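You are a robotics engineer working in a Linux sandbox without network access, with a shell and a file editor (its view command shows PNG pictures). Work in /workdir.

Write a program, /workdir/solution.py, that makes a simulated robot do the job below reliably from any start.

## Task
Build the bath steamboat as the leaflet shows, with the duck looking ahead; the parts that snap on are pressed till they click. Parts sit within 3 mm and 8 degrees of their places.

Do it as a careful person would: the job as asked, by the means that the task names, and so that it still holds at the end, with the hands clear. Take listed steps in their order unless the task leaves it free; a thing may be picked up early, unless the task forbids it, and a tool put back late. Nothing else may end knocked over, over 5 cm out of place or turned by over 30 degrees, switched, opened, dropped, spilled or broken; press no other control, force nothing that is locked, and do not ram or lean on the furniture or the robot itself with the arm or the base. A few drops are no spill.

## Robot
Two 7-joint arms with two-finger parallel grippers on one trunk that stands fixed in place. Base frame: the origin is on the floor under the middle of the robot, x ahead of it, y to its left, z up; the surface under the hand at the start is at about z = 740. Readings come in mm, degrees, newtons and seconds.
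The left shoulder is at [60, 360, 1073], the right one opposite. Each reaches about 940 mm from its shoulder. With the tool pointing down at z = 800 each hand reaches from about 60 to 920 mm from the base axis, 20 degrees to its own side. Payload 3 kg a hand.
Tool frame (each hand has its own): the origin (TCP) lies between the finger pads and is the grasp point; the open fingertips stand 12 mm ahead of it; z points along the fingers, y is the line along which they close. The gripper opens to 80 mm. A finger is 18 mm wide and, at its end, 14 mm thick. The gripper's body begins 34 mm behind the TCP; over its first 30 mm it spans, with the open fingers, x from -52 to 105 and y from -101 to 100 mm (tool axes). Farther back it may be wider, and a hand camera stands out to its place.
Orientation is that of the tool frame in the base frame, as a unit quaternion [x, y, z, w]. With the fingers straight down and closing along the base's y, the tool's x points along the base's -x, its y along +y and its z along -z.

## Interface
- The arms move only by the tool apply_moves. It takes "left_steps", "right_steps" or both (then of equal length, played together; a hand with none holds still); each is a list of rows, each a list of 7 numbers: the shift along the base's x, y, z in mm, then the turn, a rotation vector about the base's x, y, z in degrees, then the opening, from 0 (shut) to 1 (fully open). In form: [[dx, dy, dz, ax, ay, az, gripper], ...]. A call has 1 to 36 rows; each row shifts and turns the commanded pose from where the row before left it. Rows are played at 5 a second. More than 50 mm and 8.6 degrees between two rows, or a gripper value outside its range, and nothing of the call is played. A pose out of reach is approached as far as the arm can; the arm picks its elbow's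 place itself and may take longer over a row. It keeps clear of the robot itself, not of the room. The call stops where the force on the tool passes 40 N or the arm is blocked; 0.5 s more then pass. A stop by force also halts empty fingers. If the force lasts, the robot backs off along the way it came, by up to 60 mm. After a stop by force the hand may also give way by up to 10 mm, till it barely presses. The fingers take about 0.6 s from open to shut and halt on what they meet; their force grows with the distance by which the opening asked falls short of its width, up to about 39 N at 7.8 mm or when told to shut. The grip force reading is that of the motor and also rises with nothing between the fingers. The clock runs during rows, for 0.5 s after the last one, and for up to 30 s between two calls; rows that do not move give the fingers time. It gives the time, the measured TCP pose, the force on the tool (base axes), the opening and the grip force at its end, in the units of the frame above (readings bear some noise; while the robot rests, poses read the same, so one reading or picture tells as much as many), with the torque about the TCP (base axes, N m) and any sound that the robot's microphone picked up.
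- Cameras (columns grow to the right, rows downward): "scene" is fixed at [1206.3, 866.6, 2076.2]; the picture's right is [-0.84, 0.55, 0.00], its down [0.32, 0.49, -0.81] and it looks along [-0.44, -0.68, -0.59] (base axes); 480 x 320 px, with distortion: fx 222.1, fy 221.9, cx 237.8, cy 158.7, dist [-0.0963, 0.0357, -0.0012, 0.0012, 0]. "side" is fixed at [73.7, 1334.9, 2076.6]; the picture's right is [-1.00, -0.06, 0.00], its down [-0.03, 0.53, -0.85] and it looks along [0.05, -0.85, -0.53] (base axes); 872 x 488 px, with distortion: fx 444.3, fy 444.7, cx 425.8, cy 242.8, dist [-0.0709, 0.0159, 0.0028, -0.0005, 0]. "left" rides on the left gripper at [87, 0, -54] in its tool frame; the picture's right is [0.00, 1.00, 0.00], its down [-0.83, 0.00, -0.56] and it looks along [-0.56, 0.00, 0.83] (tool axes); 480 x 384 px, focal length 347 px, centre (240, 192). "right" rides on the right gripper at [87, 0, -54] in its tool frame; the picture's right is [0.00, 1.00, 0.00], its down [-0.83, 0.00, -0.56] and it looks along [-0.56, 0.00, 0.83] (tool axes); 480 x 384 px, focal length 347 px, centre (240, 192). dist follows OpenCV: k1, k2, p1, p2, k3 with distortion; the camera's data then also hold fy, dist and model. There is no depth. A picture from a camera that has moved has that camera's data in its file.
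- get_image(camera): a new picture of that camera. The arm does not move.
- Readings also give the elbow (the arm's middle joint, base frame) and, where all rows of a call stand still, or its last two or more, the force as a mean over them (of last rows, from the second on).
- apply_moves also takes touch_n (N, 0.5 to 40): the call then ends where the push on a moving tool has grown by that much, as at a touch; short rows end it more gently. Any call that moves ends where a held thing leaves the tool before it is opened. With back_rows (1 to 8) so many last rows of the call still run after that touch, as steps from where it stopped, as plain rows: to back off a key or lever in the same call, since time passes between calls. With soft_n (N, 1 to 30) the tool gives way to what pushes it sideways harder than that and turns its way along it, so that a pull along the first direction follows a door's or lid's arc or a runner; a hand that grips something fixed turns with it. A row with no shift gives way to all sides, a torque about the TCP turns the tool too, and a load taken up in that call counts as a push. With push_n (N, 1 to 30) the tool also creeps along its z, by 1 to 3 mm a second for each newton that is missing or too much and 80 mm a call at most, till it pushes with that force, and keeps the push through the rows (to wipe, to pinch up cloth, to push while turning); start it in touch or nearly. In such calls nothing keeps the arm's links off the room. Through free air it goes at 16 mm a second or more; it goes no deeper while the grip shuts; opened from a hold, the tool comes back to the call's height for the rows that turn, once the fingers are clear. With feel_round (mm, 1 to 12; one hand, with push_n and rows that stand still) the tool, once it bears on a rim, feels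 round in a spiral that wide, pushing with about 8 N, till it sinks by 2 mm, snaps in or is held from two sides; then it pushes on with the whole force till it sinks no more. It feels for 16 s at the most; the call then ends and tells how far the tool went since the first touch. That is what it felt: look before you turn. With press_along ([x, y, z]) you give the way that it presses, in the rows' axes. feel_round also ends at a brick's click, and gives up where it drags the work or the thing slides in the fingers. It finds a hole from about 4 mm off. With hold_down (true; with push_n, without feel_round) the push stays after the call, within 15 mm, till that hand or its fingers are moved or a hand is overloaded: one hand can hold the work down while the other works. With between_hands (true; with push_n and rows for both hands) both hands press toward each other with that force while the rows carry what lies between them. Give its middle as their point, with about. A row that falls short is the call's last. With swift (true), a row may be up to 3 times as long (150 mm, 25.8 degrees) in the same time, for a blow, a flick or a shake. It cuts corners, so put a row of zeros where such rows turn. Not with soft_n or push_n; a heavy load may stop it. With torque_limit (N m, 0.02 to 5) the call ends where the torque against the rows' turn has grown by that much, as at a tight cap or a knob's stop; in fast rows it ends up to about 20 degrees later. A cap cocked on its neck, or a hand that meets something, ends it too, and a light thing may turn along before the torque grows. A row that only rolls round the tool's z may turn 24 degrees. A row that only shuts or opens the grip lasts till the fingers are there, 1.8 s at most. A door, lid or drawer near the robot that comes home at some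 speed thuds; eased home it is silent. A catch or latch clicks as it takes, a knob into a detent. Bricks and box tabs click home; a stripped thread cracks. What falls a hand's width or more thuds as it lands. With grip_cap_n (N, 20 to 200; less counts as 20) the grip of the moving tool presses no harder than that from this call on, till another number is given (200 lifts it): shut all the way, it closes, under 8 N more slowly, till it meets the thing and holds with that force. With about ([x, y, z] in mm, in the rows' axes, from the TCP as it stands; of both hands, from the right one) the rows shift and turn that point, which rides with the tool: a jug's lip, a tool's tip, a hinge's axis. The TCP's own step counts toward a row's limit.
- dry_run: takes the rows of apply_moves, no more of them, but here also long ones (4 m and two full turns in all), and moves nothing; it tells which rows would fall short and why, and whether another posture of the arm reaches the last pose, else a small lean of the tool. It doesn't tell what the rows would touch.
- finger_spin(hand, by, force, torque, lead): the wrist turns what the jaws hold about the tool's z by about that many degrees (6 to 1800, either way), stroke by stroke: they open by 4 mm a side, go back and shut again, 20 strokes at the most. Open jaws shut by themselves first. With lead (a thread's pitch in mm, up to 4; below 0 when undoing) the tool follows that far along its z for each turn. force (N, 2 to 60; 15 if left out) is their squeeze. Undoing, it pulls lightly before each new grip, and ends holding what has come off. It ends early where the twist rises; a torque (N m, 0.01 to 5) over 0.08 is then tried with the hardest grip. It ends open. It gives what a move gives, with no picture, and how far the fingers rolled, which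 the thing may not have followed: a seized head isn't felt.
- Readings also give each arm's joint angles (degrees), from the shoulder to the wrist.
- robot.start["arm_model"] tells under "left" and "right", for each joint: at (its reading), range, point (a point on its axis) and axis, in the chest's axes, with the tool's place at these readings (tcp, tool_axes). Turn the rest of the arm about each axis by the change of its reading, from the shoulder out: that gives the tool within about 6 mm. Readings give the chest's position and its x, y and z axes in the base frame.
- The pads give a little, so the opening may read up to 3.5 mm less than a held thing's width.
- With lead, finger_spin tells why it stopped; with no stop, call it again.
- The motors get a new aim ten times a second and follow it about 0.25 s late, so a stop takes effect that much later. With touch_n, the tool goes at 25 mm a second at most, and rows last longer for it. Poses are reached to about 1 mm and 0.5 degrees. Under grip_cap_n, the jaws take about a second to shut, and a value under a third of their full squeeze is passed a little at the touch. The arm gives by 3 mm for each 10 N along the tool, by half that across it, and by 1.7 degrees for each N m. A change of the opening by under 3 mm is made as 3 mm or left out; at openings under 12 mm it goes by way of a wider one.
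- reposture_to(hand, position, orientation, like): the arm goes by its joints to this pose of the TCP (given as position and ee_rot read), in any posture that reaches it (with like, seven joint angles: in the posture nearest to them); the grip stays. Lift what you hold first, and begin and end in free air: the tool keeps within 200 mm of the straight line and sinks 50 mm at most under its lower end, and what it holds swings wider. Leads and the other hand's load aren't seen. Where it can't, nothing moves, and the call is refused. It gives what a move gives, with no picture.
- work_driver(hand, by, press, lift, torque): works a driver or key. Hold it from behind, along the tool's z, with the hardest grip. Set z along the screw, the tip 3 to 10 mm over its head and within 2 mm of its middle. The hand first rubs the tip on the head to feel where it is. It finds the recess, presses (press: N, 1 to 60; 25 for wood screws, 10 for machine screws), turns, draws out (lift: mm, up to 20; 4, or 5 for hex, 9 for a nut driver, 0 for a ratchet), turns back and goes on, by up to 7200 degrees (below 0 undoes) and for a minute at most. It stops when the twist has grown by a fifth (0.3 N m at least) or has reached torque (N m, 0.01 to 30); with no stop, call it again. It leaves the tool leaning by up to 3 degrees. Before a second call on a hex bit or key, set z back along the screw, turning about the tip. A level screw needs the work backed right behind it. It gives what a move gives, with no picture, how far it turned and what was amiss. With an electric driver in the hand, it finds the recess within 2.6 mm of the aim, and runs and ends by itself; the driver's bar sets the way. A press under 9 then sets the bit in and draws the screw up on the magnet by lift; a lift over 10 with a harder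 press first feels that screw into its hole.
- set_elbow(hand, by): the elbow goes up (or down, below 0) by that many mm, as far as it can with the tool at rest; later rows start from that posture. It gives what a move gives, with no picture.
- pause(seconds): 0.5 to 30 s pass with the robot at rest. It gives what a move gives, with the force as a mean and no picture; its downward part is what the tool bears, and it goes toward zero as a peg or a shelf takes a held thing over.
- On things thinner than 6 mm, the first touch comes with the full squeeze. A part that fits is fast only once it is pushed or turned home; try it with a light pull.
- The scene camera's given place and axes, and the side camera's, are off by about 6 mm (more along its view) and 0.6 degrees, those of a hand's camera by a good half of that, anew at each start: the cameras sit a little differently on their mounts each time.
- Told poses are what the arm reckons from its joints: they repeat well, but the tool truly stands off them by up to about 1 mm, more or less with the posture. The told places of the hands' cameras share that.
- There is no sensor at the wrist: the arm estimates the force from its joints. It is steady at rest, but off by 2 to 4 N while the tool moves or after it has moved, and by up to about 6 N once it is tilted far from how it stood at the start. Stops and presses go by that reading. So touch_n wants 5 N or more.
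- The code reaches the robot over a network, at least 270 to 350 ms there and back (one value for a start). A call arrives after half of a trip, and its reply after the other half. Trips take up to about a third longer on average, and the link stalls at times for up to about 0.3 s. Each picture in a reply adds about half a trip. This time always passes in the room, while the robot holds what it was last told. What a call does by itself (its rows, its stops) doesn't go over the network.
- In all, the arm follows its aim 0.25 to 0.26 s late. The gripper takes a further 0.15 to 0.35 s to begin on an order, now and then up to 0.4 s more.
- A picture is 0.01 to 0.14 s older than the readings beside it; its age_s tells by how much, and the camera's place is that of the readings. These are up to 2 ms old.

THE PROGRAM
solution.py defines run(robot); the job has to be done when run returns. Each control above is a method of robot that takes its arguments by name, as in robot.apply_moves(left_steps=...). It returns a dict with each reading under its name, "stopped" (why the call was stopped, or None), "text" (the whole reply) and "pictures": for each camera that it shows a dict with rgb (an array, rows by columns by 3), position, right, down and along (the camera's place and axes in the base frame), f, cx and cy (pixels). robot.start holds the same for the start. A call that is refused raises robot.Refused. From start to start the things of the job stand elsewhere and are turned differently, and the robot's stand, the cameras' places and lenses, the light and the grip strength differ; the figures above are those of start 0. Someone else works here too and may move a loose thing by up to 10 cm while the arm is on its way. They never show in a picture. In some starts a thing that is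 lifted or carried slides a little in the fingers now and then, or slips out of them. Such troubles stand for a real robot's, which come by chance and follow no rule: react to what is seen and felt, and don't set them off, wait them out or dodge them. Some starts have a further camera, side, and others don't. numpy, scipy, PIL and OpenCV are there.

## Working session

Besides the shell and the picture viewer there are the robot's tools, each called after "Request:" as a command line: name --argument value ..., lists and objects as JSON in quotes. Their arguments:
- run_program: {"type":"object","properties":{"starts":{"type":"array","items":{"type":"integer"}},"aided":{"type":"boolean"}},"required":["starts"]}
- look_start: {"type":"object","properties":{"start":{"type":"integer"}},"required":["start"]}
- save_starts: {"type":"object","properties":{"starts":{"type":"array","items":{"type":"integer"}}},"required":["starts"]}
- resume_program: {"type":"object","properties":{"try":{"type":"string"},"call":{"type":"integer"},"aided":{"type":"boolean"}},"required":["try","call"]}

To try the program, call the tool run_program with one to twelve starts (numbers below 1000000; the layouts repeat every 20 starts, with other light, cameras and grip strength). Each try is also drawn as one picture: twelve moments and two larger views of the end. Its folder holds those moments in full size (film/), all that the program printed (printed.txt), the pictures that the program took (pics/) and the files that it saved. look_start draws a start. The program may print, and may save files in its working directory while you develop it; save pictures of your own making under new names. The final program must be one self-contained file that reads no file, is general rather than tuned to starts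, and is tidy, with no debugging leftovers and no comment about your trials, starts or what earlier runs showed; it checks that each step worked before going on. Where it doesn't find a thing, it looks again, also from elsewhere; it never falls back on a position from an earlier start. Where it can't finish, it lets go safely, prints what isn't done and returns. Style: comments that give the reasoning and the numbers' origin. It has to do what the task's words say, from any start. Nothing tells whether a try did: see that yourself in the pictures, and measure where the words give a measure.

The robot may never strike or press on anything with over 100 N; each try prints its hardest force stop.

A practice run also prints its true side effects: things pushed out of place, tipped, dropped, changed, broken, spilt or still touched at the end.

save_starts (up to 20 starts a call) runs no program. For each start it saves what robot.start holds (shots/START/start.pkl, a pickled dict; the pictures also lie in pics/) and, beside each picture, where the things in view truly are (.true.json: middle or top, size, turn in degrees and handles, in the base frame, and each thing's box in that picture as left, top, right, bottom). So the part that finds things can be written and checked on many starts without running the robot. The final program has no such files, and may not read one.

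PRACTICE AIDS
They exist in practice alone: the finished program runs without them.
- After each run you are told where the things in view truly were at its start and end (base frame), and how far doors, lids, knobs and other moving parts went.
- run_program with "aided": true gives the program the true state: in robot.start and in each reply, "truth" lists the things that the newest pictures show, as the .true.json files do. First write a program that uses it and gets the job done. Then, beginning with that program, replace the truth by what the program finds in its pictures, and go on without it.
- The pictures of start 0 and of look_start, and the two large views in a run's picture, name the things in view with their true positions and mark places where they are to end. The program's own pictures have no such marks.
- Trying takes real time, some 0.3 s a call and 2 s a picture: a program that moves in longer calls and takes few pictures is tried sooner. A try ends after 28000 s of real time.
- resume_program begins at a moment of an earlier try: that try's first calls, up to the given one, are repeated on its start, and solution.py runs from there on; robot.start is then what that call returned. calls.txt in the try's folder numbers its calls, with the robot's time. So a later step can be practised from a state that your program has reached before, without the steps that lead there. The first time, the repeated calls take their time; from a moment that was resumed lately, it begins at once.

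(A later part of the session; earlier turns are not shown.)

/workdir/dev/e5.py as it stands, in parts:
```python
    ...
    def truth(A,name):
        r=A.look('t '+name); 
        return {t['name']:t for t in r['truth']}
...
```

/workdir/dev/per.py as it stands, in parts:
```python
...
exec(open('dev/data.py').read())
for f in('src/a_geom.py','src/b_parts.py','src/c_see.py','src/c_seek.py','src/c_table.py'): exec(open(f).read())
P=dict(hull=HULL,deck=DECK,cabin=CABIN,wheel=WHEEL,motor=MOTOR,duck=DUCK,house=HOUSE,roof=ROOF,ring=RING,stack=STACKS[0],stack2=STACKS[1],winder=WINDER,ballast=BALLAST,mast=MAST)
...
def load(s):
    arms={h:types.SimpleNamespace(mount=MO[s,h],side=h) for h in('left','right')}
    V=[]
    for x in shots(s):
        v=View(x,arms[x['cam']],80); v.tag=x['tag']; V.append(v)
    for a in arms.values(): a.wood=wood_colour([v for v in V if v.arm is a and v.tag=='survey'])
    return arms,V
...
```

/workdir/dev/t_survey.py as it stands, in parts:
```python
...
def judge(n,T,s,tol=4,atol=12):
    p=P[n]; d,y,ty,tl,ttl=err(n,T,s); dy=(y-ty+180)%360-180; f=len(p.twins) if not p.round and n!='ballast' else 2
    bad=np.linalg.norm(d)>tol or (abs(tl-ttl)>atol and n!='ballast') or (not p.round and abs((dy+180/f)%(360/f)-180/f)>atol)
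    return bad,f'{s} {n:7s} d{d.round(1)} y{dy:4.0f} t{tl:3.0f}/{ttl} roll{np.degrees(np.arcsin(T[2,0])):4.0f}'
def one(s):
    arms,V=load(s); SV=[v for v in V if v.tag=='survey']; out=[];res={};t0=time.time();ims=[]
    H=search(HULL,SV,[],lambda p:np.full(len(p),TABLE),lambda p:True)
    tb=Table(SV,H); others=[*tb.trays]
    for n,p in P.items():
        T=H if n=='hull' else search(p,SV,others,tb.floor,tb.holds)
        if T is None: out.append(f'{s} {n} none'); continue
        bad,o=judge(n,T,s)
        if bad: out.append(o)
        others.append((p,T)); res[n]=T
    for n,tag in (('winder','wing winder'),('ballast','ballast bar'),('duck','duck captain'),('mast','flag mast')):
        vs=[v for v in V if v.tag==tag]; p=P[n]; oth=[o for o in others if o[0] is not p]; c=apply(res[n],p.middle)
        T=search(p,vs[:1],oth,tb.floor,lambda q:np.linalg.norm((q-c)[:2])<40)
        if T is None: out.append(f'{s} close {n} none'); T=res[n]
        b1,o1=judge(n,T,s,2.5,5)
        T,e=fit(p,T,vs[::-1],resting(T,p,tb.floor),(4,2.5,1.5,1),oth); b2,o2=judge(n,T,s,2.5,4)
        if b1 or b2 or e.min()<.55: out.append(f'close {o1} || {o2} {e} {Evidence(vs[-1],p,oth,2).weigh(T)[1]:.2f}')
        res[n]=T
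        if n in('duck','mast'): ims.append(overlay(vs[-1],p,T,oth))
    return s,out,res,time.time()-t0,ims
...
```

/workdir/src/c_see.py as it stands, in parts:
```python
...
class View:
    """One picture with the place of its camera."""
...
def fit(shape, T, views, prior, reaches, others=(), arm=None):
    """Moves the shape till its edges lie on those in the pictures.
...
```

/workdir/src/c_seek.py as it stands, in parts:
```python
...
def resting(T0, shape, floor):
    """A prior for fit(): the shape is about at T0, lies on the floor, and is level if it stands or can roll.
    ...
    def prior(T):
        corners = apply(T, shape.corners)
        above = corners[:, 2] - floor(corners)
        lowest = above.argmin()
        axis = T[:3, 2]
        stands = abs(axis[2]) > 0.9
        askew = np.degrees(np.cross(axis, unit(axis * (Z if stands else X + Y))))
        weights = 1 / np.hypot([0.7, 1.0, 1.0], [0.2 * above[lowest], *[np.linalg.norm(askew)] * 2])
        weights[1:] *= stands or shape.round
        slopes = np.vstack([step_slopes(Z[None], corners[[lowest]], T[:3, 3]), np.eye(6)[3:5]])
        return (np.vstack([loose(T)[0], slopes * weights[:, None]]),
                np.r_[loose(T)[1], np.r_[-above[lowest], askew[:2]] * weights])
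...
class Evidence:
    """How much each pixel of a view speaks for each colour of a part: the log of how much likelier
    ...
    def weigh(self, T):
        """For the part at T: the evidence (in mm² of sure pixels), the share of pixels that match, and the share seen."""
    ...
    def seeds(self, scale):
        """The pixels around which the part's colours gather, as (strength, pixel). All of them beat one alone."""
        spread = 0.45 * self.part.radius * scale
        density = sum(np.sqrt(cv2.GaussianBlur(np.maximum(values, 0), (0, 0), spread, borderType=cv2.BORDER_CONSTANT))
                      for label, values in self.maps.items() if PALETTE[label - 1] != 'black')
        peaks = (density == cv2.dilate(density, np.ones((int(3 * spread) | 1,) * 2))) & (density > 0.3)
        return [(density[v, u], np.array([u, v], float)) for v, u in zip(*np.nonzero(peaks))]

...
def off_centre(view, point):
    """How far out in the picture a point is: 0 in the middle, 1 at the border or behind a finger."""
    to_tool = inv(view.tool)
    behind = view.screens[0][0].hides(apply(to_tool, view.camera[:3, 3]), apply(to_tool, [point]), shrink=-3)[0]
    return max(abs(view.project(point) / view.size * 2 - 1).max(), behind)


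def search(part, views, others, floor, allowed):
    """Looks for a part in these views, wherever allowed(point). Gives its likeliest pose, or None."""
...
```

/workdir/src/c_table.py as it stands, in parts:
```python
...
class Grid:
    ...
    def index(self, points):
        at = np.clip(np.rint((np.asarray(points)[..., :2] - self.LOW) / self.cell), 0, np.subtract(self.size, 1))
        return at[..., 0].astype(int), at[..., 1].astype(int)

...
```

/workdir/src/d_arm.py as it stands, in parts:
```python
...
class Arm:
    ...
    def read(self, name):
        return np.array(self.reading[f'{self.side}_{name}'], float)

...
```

View /workdir/tmp/v.png

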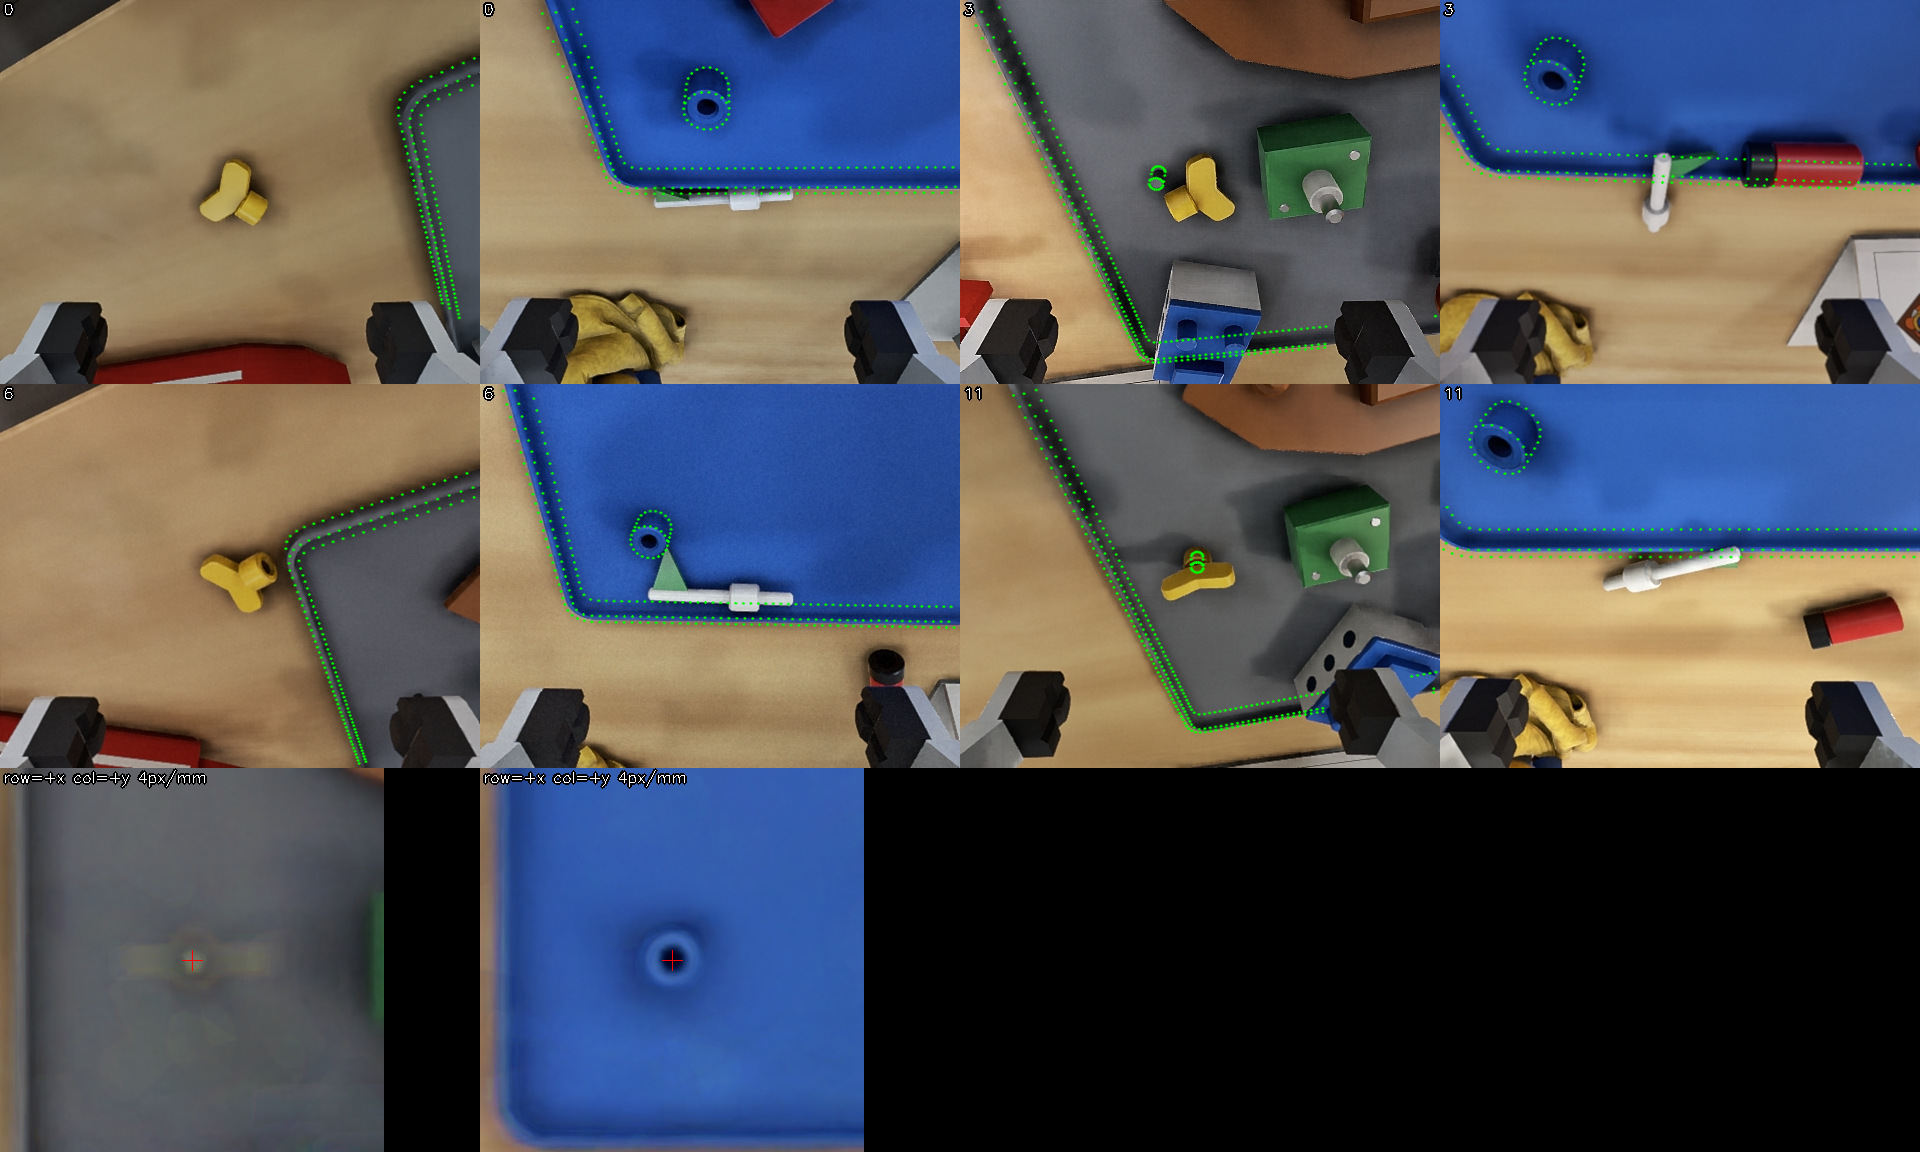

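```bash
cd /workdir && python - <<'E'
s=open('src/c_seek.py').read()
s=s.replace("spread = 0.45 * self.part.radius * scale","spread = min(0.45 * self.part.radius, 25) * scale")
s=s.replace("np.hypot([0.7, 1.0, 1.0], [0.2 * above[lowest], *[np.linalg.norm(askew)] * 2])","np.hypot([0.7, 0.6, 0.6], [0.2 * above[lowest], *[0.3 * np.linalg.norm(askew)] * 2])")
open('src/c_seek.py','w').write(s)
t=open('dev/t_survey.py').read()
i=t.index("        T=search(p,vs[:1]"); j=t.index("        res[n]=T\n        if n in")
t=t[:i]+'''        T=res[n]; old=[v for v in SV if off_centre(v,c)<.85]
        T,e=fit(p,T,vs[:1]+old,resting(T,p,tb.floor),(6,4,2.5,1.5,1),oth); b2,o2=judge(n,T,s,2.8,4)
        m=Evidence(vs[0],p,oth,2).weigh(T)[1]
        if b2 or e[0]<.55 or m<.6: out.append(f'close {o2} {e} {m:.2f}')
'''+t[j:].replace("vs[-1],p,T,oth","vs[0],p,T,oth")
open('dev/t_survey.py','w').write(t)
E
rm -f tmp/v.png; OMP_NUM_THREADS=1 OPENBLAS_NUM_THREADS=1 python dev/t_survey.py "range(20)"; python - <<'E'
exec(open('/workdir/dev/per.py').read())
A=pickle.load(open('tmp/found.pkl','rb'))
for n in('duck','winder','mast'): print(n,[A[s][n][2,:3].round(2).tolist() for s in range(0,20,2)])
E
```

```text
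close 1 mast    d[-3.1 -0.7 -3.4] y  -2 t 95/95 roll  -5 [0.62 0.6 ] 0.62
close 2 duck    d[ 1.3 -1.1 -1.1] y   0 t108/107 roll  10 [0.71 0.73 0.71] 0.53
3 ballast d[ 7.8  9.4 18.2] y 124 t 96/0 roll -82
close 3 ballast d[ 8.4  8.  19.3] y 129 t 99/0 roll -78 [0.26 0.5  0.34] 0.47
close 4 duck    d[ 0.1  1.7 -2.5] y  -1 t108/107 roll  13 [0.66 0.72] 0.95
close 4 mast    d[-1.6  3.1  2. ] y  -3 t 73/75 roll  20 [0.59 0.64] 0.84
close 15 ballast d[-0.5  0.4  0. ] y  -0 t  0/0 roll  -0 [0.6  0.68] 0.51
close 16 ballast d[-0.6 -0.7  0.4] y   0 t  2/0 roll  -0 [0.57 0.71] 0.57
time 20.468671321868896
duck [[-0.18, 0.97, -0.17], [0.17, 0.93, -0.31], [0.22, 0.93, -0.3], [0.15, 0.94, -0.31], [-0.19, 0.97, -0.15], [-0.15, 0.97, -0.19], [-0.38, 0.92, 0.05], [-0.15, 0.97, -0.2], [0.11, 0.96, -0.24], [-0.15, 0.97, -0.17]]
winder [[-0.0, 0.97, -0.23], [-0.01, 0.98, -0.21], [-0.01, 0.0, 1.0], [0.0, 0.97, -0.25], [-0.02, 0.97, -0.23], [0.0, 0.98, -0.21], [0.0, -0.01, 1.0], [0.01, 0.96, -0.26], [0.03, 0.98, -0.21], [-0.01, 0.98, -0.22]]
mast [[-0.41, 0.91, -0.09], [0.1, 0.99, -0.09], [0.34, 0.9, 0.28], [0.13, 0.99, -0.08], [0.55, 0.83, 0.09], [0.15, 0.99, -0.08], [0.12, 0.99, -0.1], [-0.2, 0.97, -0.13], [0.08, 0.99, -0.11], [0.5, 0.85, 0.17]]
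```

```bash
cd /workdir && wc -l src/*.py dev/*.py && cat src/a_geom.py && cat src/b_parts.py
```

```text
  188 src/a_geom.py
  167 src/b_parts.py
  216 src/c_see.py
  118 src/c_seek.py
  115 src/c_table.py
  167 src/d_arm.py
   39 dev/ba.py
   38 dev/base.py
   12 dev/crop.py
   14 dev/data.py
   62 dev/dimfit.py
   13 dev/e1.py
   17 dev/e2.py
   34 dev/e3.py
   32 dev/e4.py
   39 dev/e5.py
   32 dev/e6.py
   32 dev/fit1.py
   25 dev/fit2.py
   19 dev/o2.py
   41 dev/ortho.py
    7 dev/p1.py
   29 dev/per.py
   67 dev/pmodels.py
   27 dev/stats.py
   33 dev/t_survey.py
   17 dev/view.py
   47 dev/xarm.py
 1647 total
import functools
import itertools

import cv2
import numpy as np
from scipy.spatial import ConvexHull, cKDTree
from scipy.spatial.transform import Rotation

# ======================================================================================
# Poses (4 x 4 matrices, mm and degrees) and shapes made of convex solids
# ======================================================================================

X, Y, Z = np.eye(3)


def unit(v):
    v = np.asarray(v, float)
    return v / np.maximum(np.linalg.norm(v, axis=-1, keepdims=True), 1e-12)


def pose(place=(0, 0, 0), axes=None):
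    T = np.eye(4)
    T[:3, 3] = place
    if axes is not None:
        T[:3, :3] = axes
    return T


def shift(x=0.0, y=0.0, z=0.0):
    return pose((x, y, z))


def turn(axis, degrees):
    return pose(axes=Rotation.from_rotvec(unit(axis) * degrees, degrees=True).as_matrix())


def inv(T):
    return pose(-T[:3, :3].T @ T[:3, 3], T[:3, :3].T)


def apply(T, points):
    return np.asarray(points, float) @ T[:3, :3].T + T[:3, 3]


def rotvec(T):
    return Rotation.from_matrix(T[..., :3, :3]).as_rotvec(degrees=True)


def nudge(T, step):
    """T, shifted by step[:3] and turned by the rotation vector step[3:] about its own origin."""
    return pose(T[:3, 3] + step[:3], Rotation.from_rotvec(step[3:], degrees=True).as_matrix() @ T[:3, :3])


def difference(A, B):
    """The step that nudges B onto A."""
    return np.r_[A[:3, 3] - B[:3, 3], rotvec(A @ inv(B))]


def gap(A, B):
    """How far two poses are apart: (mm, degrees)."""
    step = difference(A, B)
    return np.linalg.norm(step[:3]), np.linalg.norm(step[3:])


def angle_between(a, b):
    return np.degrees(np.arccos(np.clip(unit(a) @ unit(b), -1, 1)))


def heading(v):
    return np.degrees(np.arctan2(v[1], v[0]))


def box(xs, ys, zs):
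    return np.array(list(itertools.product(xs, ys, zs)), float)


def prism(outline, zs):
    return np.array([(x, y, z) for z in zs for x, y in outline], float)


def plate(outline, ys):
    """A prism along y; its outline is given as (x, z)."""
    return prism(outline, ys)[:, [0, 2, 1]]


def oblong(x, half_x, half_y):
    return [(x - half_x, -half_y), (x + half_x, -half_y), (x + half_x, half_y), (x - half_x, half_y)]


def inset(outline, by):
    """A convex, counter-clockwise outline with each of its sides moved inward."""
    along = unit(np.roll(outline, -1, 0) - np.array(outline))
    inward = along[:, ::-1] * [-1, 1]
    before = np.roll(inward, 1, 0)
    return outline + by * (inward + before) / (1 + (inward * before).sum(1))[:, None]


def walls(colour, outline, thick, zs):
    inner = inset(outline, thick)
    return [(colour, prism([outline[k - 1], outline[k], inner[k], inner[k - 1]], zs)) for k in range(len(outline))]


def lathe(*profile, at=(0, 0), sides=20):
    """A solid of revolution about z through the (radius, z) points of its profile."""
    a = np.arange(sides) * 2 * np.pi / sides
    grow = 1 + (np.pi / sides) ** 2 / 3          # the polygon gets the circle's mean width
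    return np.vstack([np.c_[at[0] + r * grow * np.cos(a), at[1] + r * grow * np.sin(a), np.full(sides, z)]
                      for r, z in profile])


def rod(radius, z0, z1, **options):
    return lathe((radius, z0), (radius, z1), **options)


def egg(centre, radii, bands=10):
    up = (np.arange(bands) + 0.5) * np.pi / bands
    ball = lathe(*zip(np.sin(up), np.cos(up)), sides=2 * bands)
    return ball * (1 + (np.pi / 2 / bands) ** 2 / 3) * radii + centre


class Shape:
    """A rigid thing: convex solids, each given as (colour, corner points).

    The solids numbered in `vague` only stand in for finer detail, so their edges are not used."""

    def __init__(self, solids, spacing=1.5, vague=()):
        self.colours = [colour for colour, _ in solids]
        self.solids = [np.asarray(points, float) for _, points in solids]
        self.corners = np.vstack(self.solids)
        self.centres = np.array([points.mean(0) for points in self.solids])
        self.splits = np.cumsum([len(points) for points in self.solids])[:-1]
        planes, edges, first = [], [], 0
        for k, points in enumerate(self.solids):
            hull = ConvexHull(points)
            _, some, face_of = np.unique(np.round(hull.equations, 4) + 0.0, axis=0,
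                                         return_index=True, return_inverse=True)
            base = sum(map(len, planes))
            planes.append(hull.equations[some])
            for i, neighbours in enumerate(hull.neighbors):
                for corner, j in enumerate(neighbours):
                    if i < j and face_of[i] != face_of[j] and k not in vague:
                        ends = first + np.delete(hull.simplices[i], corner)
                        edges.append((*ends, base + face_of[i], base + face_of[j], k))
            first += len(points)
        self.plane_start = np.cumsum([0] + [len(p) for p in planes])[:-1]
        self.planes = np.vstack(planes)
        self.middle = (self.corners.min(0) + self.corners.max(0)) / 2
        self.radius = np.linalg.norm(self.corners - self.middle, axis=1).max()
        self._sample_edges(np.array(edges), spacing)

    def _sample_edges(self, edges, spacing):
        a, b = self.corners[edges[:, 0]], self.corners[edges[:, 1]]
        length = np.linalg.norm(b - a, axis=1)
        count = np.maximum(1, np.round(length / spacing)).astype(int)
        which = np.repeat(np.arange(len(edges)), count)
        part = np.concatenate([(np.arange(n) + 0.5) / n for n in count])
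        points = a[which] + (b - a)[which] * part[:, None]
        n1, n2 = self.planes[edges[which, 2], :3], self.planes[edges[which, 3], :3]
        solid = edges[which, 4]
        # Where two solids of one colour meet flush, or one is buried in another, no edge shows.
        same = np.equal.outer(self.colours, self.colours)[solid] & (solid[:, None] != np.arange(len(self.solids)))
        sharp = (n1 * n2).sum(1) < 0.8
        def within(offset): return ((self.depths(points + 0.2 * offset) < 0) & same).any(1)
        flush = sharp & (within(n1 - n2) | within(n2 - n1)) & ~within(n1 + n2)
        keep = ~flush & (self.depths(points).min(1) > -0.25)
        self.edge = dict(point=points, along=unit(b - a)[which], n1=n1, n2=n2, sharp=sharp, solid=solid,
                         length=(length / count)[which], ends=edges[which, :2], part=part)
        self.edge = {key: value[keep] for key, value in self.edge.items()}

    def depths(self, points):
        """For each point and solid: about how far the point is outside (below 0: inside)."""
        return np.maximum.reduceat(points @ self.planes[:, :3].T + self.planes[:, 3], self.plane_start, axis=1)

    def hides(self, eye, points, shrink=0.12):
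        """Which points have one of the solids between them and the eye (all in the shape's frame)."""
        hidden = np.zeros(len(points), bool)
        rays = points - eye
        t = np.clip(rays @ (self.middle - eye) / (rays * rays).sum(1), 0, 1)
        near = np.linalg.norm(eye + t[:, None] * rays - self.middle, axis=1) < self.radius
        if near.any():
            start = (self.planes[:, :3] @ eye + self.planes[:, 3] + shrink).astype('f')
            rate = (rays[near] @ self.planes[:, :3].T).astype('f')
            rate[rate == 0] = 1e-9
            t = -start / rate
            enter = np.maximum.reduceat(np.where(rate < 0, t, 0), self.plane_start, axis=1)
            leave = np.minimum.reduceat(np.where(rate > 0, t, 1), self.plane_start, axis=1)
            hidden[near] = (np.maximum(enter, 0) < np.minimum(leave, 1)).any(1)
        return hidden
# ======================================================================================
# The kit. All sizes were measured on the parts. Each part has x toward the bow, z up as
# it sits on the boat, and its origin in the middle of its underside (the wheel: of its axle).
# ======================================================================================

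TABLE = 740.0                 # the table top's height, as the task gives it
TRAY_FLOOR = 4.0              # above the table
BOTH = (1, -1)


def dot(radius, T):
    """A hole or a window: a dark spot on a face."""
    return 'black', apply(T, rod(radius, -0.3, 0.05, sides=16))


def bow(stern, shoulder):
    """The outline that hull and deck share."""
    half = [(stern, -40), (shoulder, -40), (shoulder + 39.8, -26)]
    return half + [(shoulder + 64.6, 0)] + [(x, -y) for x, y in half[::-1]]


def hull_solids():
    outline = bow(-76, 54.4)
    solids = [('red', np.vstack([prism(inset(outline, 4), [0]), prism(outline, [6])])),
              *walls('red', outline, 3.1, (6, 34)),
              ('red', box((-14.9, -11.8), (-37, 37), (6, 34))),           # bulkhead
              ('red', prism(oblong(-44, 22.7, 19.6), (6, 12.8))),         # the motor's pocket
              ('red', prism(oblong(29, 28, 13), (6, 10.2)))]              # the ballast's pocket
    for side in BOTH:
        fork = (30 * side, 37 * side)
        solids += [('red', plate([(-119, 18), (-76, 14), (-76, 27), (-119, 27)], fork)),
                   ('red', plate([(-119, 27), (-109.6, 27), (-109.6, 35), (-113, 40), (-119, 40)], fork)),
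                   ('red', plate([(-76, 27), (-102.4, 27), (-102.4, 35), (-99, 40), (-91.5, 40), (-76, 34)], fork)),
                   ('white', box((-71.2, 52.5), (39.7 * side, 40.3 * side), (21.3, 27.7)))]
    return solids


def deck_solids():
    outline = bow(-67, 2.3)
    return [('brown', prism(outline, (5.9, 10))), ('brown', prism(inset(outline, 3.3), (0, 5.9))),
            ('brown', prism(oblong(-28, 31.5, 19.6), (10, 20.9))),
            ('brown', rod(6.9, 10, 20, at=(35, 0))), ('brown', lathe((4, 20), (4, 30), (3, 31), at=(35, 0)))]


def cabin_solids():
    solids = [*walls('white', oblong(0, 35, 23), 3, (0, 26.8)), ('blue', prism(oblong(0, 35, 23), (26.8, 30))),
              ('blue', prism(oblong(18, 10.6, 13.6), (30, 37)))]
    for side in BOTH:
        solids += [('blue', lathe((4.9, 30), (4.9, 40), (3.9, 41), at=(-21, 12 * side)))]
        solids += [dot(4.8, shift(x, 23 * side, 15) @ turn(X, -90 * side)) for x in (-20, 0, 20)]
    return solids


def motor_solids():
    return [('green', prism(oblong(0, 19, 16), (0, 23.7))), ('steel', rod(5.8, 23.7, 36)),
            ('steel', lathe((2.9, 36), (2.9, 45), (2, 46)))]


def wheel_solids():
    solids = [('steel', rod(3, -41, 41, sides=12)), ('orange', rod(23, -20, 20))]       # axle, paddles
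    for side in BOTH:
        solids += [('orange', rod(26, 20 * side, 23 * side, sides=32)),
                   ('orange', lathe((7, 23 * side), (7, 26.5 * side), (5, 29 * side)))]
    return solids


def ring_solids():
    around = np.arange(12) * np.pi / 6
    section = np.c_[13 + 5.3 * np.cos(around), np.zeros(12), 5 + 5.15 * np.sin(around)]
    return [('white' if k // 2 % 2 else 'orange', np.vstack([apply(turn(Z, 22.5 * j), section) for j in (k, k + 1)]))
            for k in range(16)]


def duck_solids():
    return [('yellow', rod(12, 0, 12)), ('yellow', egg((-1, 0, 15.4), (18, 13.6, 10.1), 8)),
            ('yellow', egg((7, 0, 29.8), 9.4, 7)), ('blue', rod(6.8, 36.2, 40.6, at=(6.2, 0), sides=14)),
            ('orange', egg((18, 0, 27.8), (5.7, 5.5, 2.1), 5)), dot(4.3, turn(X, 180))]


def winder_solids():
    wing = np.array([(0, 10.9), (7, 11.5), (16.3, 15.8), (17.1, 22.8), (14.7, 26.5), (11, 26.7), (0, 22.7)])
    return [('yellow', rod(6.9, 0, 10.9)), *[('yellow', plate(wing * [side, 1], (-2.5, 2.5))) for side in BOTH],
            dot(3.2, turn(X, 180))]


def house_solids():
    solids = [('black', prism(oblong(0, 10.5, 13.5), (10, 17.7))),         # the shade inside
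              *walls('yellow', oblong(0, 14, 17), 3, (0, 27.7))]
    for side in BOTH:
        solids += [('black', box((-8.8, 8.8), (16.7 * side, 17.2 * side), (13.6, 23.4))),
                   ('black', box((13.7 * side, 14.2 * side), (-12, 12), (13.6, 23.4)))]
    return solids


def roof_solids():
    return [('red', prism(oblong(0, 16.9, 20.9), (6.2, 10))), ('red', prism(oblong(0, 10.6, 13.6), (0, 6.2))),
            ('red', rod(7.9, 10, 23.7)), dot(3.3, shift(z=23.7))]


def stack_solids():
    return [('red', rod(8.6, 0, 34)), ('black', rod(9, 34, 43.8)), dot(5.3, turn(X, 180))]


def mast_solids():
    return [('white', rod(3, 0, 16, sides=14)), ('white', rod(6.4, 16, 29.3)), ('white', rod(3, 29.3, 69.5, sides=14)),
            ('green', plate([(-2, 49.5), (-2, 68), (-26, 59.2)], (-1, 1)))]


def rim_solids(colour):
    outline = [(x * 134.7 - x * 9 * (1 - np.cos(a)), y * 129.7 - y * 9 * (1 - np.sin(a)))
               for x, y in ((1, 1), (-1, 1), (-1, -1), (1, -1)) for a in np.radians([0, 45, 90])[::x * y]]
    return walls(colour, outline, 2.6, (3, 11.6))


def ballast_solids():
    return [('steel', prism(oblong(0, 25, 10), (0, 16)))]


def finger_solids(opening):
    """The two fingers in the tool frame, a little fuller than they are."""
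    return [('black', np.vstack([box((-10, 10), (side * (opening / 2 - 0.7), side * (opening / 2 + 15)), [12.7]),
                                 box((-14, 14), (side * (opening / 2 - 0.7), side * (opening / 2 + 29)), (-24, -40))]))
            for side in BOTH]


class Part(Shape):
    """A part of the kit.

    seat: its place in the hull's frame. twins: the turns that leave it as it was. rests: the ways it
    can lie, first the `usual` ones and then those in which a fall may leave it."""

    def __init__(self, name, solids, seat, folds=1, flips=False, usual=(np.eye(4),), tumbles=True, vague=()):
        super().__init__(solids, vague=vague)
        self.name, self.seat, self.round, self.usual = name, seat, folds > 4, len(usual)
        about_middle = [shift(*self.middle * Z) @ turn(X, a) @ shift(*-self.middle * Z) for a in (0, 180)[:1 + flips]]
        self.twins = [turn(Z, 360 * k / folds) @ flip for flip in about_middle for k in range(folds)]
        self.rests = list(usual)
        for rest in [np.eye(4), turn(Y, 90), turn(Y, -90), turn(X, 90), turn(X, -90), turn(X, 180)] * tumbles:
            if all((rest @ twin)[2, :3] @ other[2, :3] < 0.8 for twin in self.twins for other in self.rests):
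                self.rests.append(rest)

    def twin_near(self, T, other):
        """Of the poses that look like T, the one that is turned most like the other."""
        return max((T @ twin for twin in self.twins), key=lambda A: (A[:3, :3] * other[:3, :3]).sum())


ROUND = 24                    # a round part is tried every 15 degrees

HULL = Part('hull', hull_solids(), np.eye(4), tumbles=False)
MOTOR = Part('motor', motor_solids(), shift(-44, 0, 6), folds=2)
BALLAST = Part('ballast', ballast_solids(), shift(29, 0, 6), folds=2, flips=True)
WHEEL = Part('wheel', wheel_solids(), shift(-106, 0, 30) @ turn(Z, 90) @ turn(Y, 90), folds=ROUND, flips=True,
             usual=[turn(Y, 90)], tumbles=False, vague=[1])
DECK = Part('deck', deck_solids(), shift(52, 0, 28))
RING = Part('ring', ring_solids(), shift(87, 0, 38), folds=4, tumbles=False)
DUCK = Part('duck', duck_solids(), shift(87, 0, 48), usual=[np.eye(4), turn(X, 100), turn(X, -100)])
WINDER = Part('winder', winder_solids(), shift(-44, 0, 42), folds=2, usual=[np.eye(4), turn(X, 104)])
CABIN = Part('cabin', cabin_solids(), shift(24, 0, 38))
STACKS = [Part('stack', stack_solids(), shift(3, 12 * side, 68), folds=ROUND, usual=[np.eye(4), turn(X, 89)])
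          for side in BOTH]
HOUSE = Part('wheelhouse', house_solids(), shift(42, 0, 68), folds=2, vague=[0])
ROOF = Part('roof', roof_solids(), shift(42, 0, 90), folds=2)
MAST = Part('mast', mast_solids(), shift(42, 0, 99), usual=[np.eye(4), turn(X, 92), turn(X, -92)])

# The trays' rims, each with the peg or socket that it has for a part to stand on.
TRAYS = dict(grey=Shape([*rim_solids('grey'), ('grey', rod(3, 4, 14, at=(-5, -85)))], spacing=4),
             blue=Shape([*rim_solids('blue'), ('blue', rod(7.5, 4, 18.5, at=(85, -85)))], spacing=4))
```

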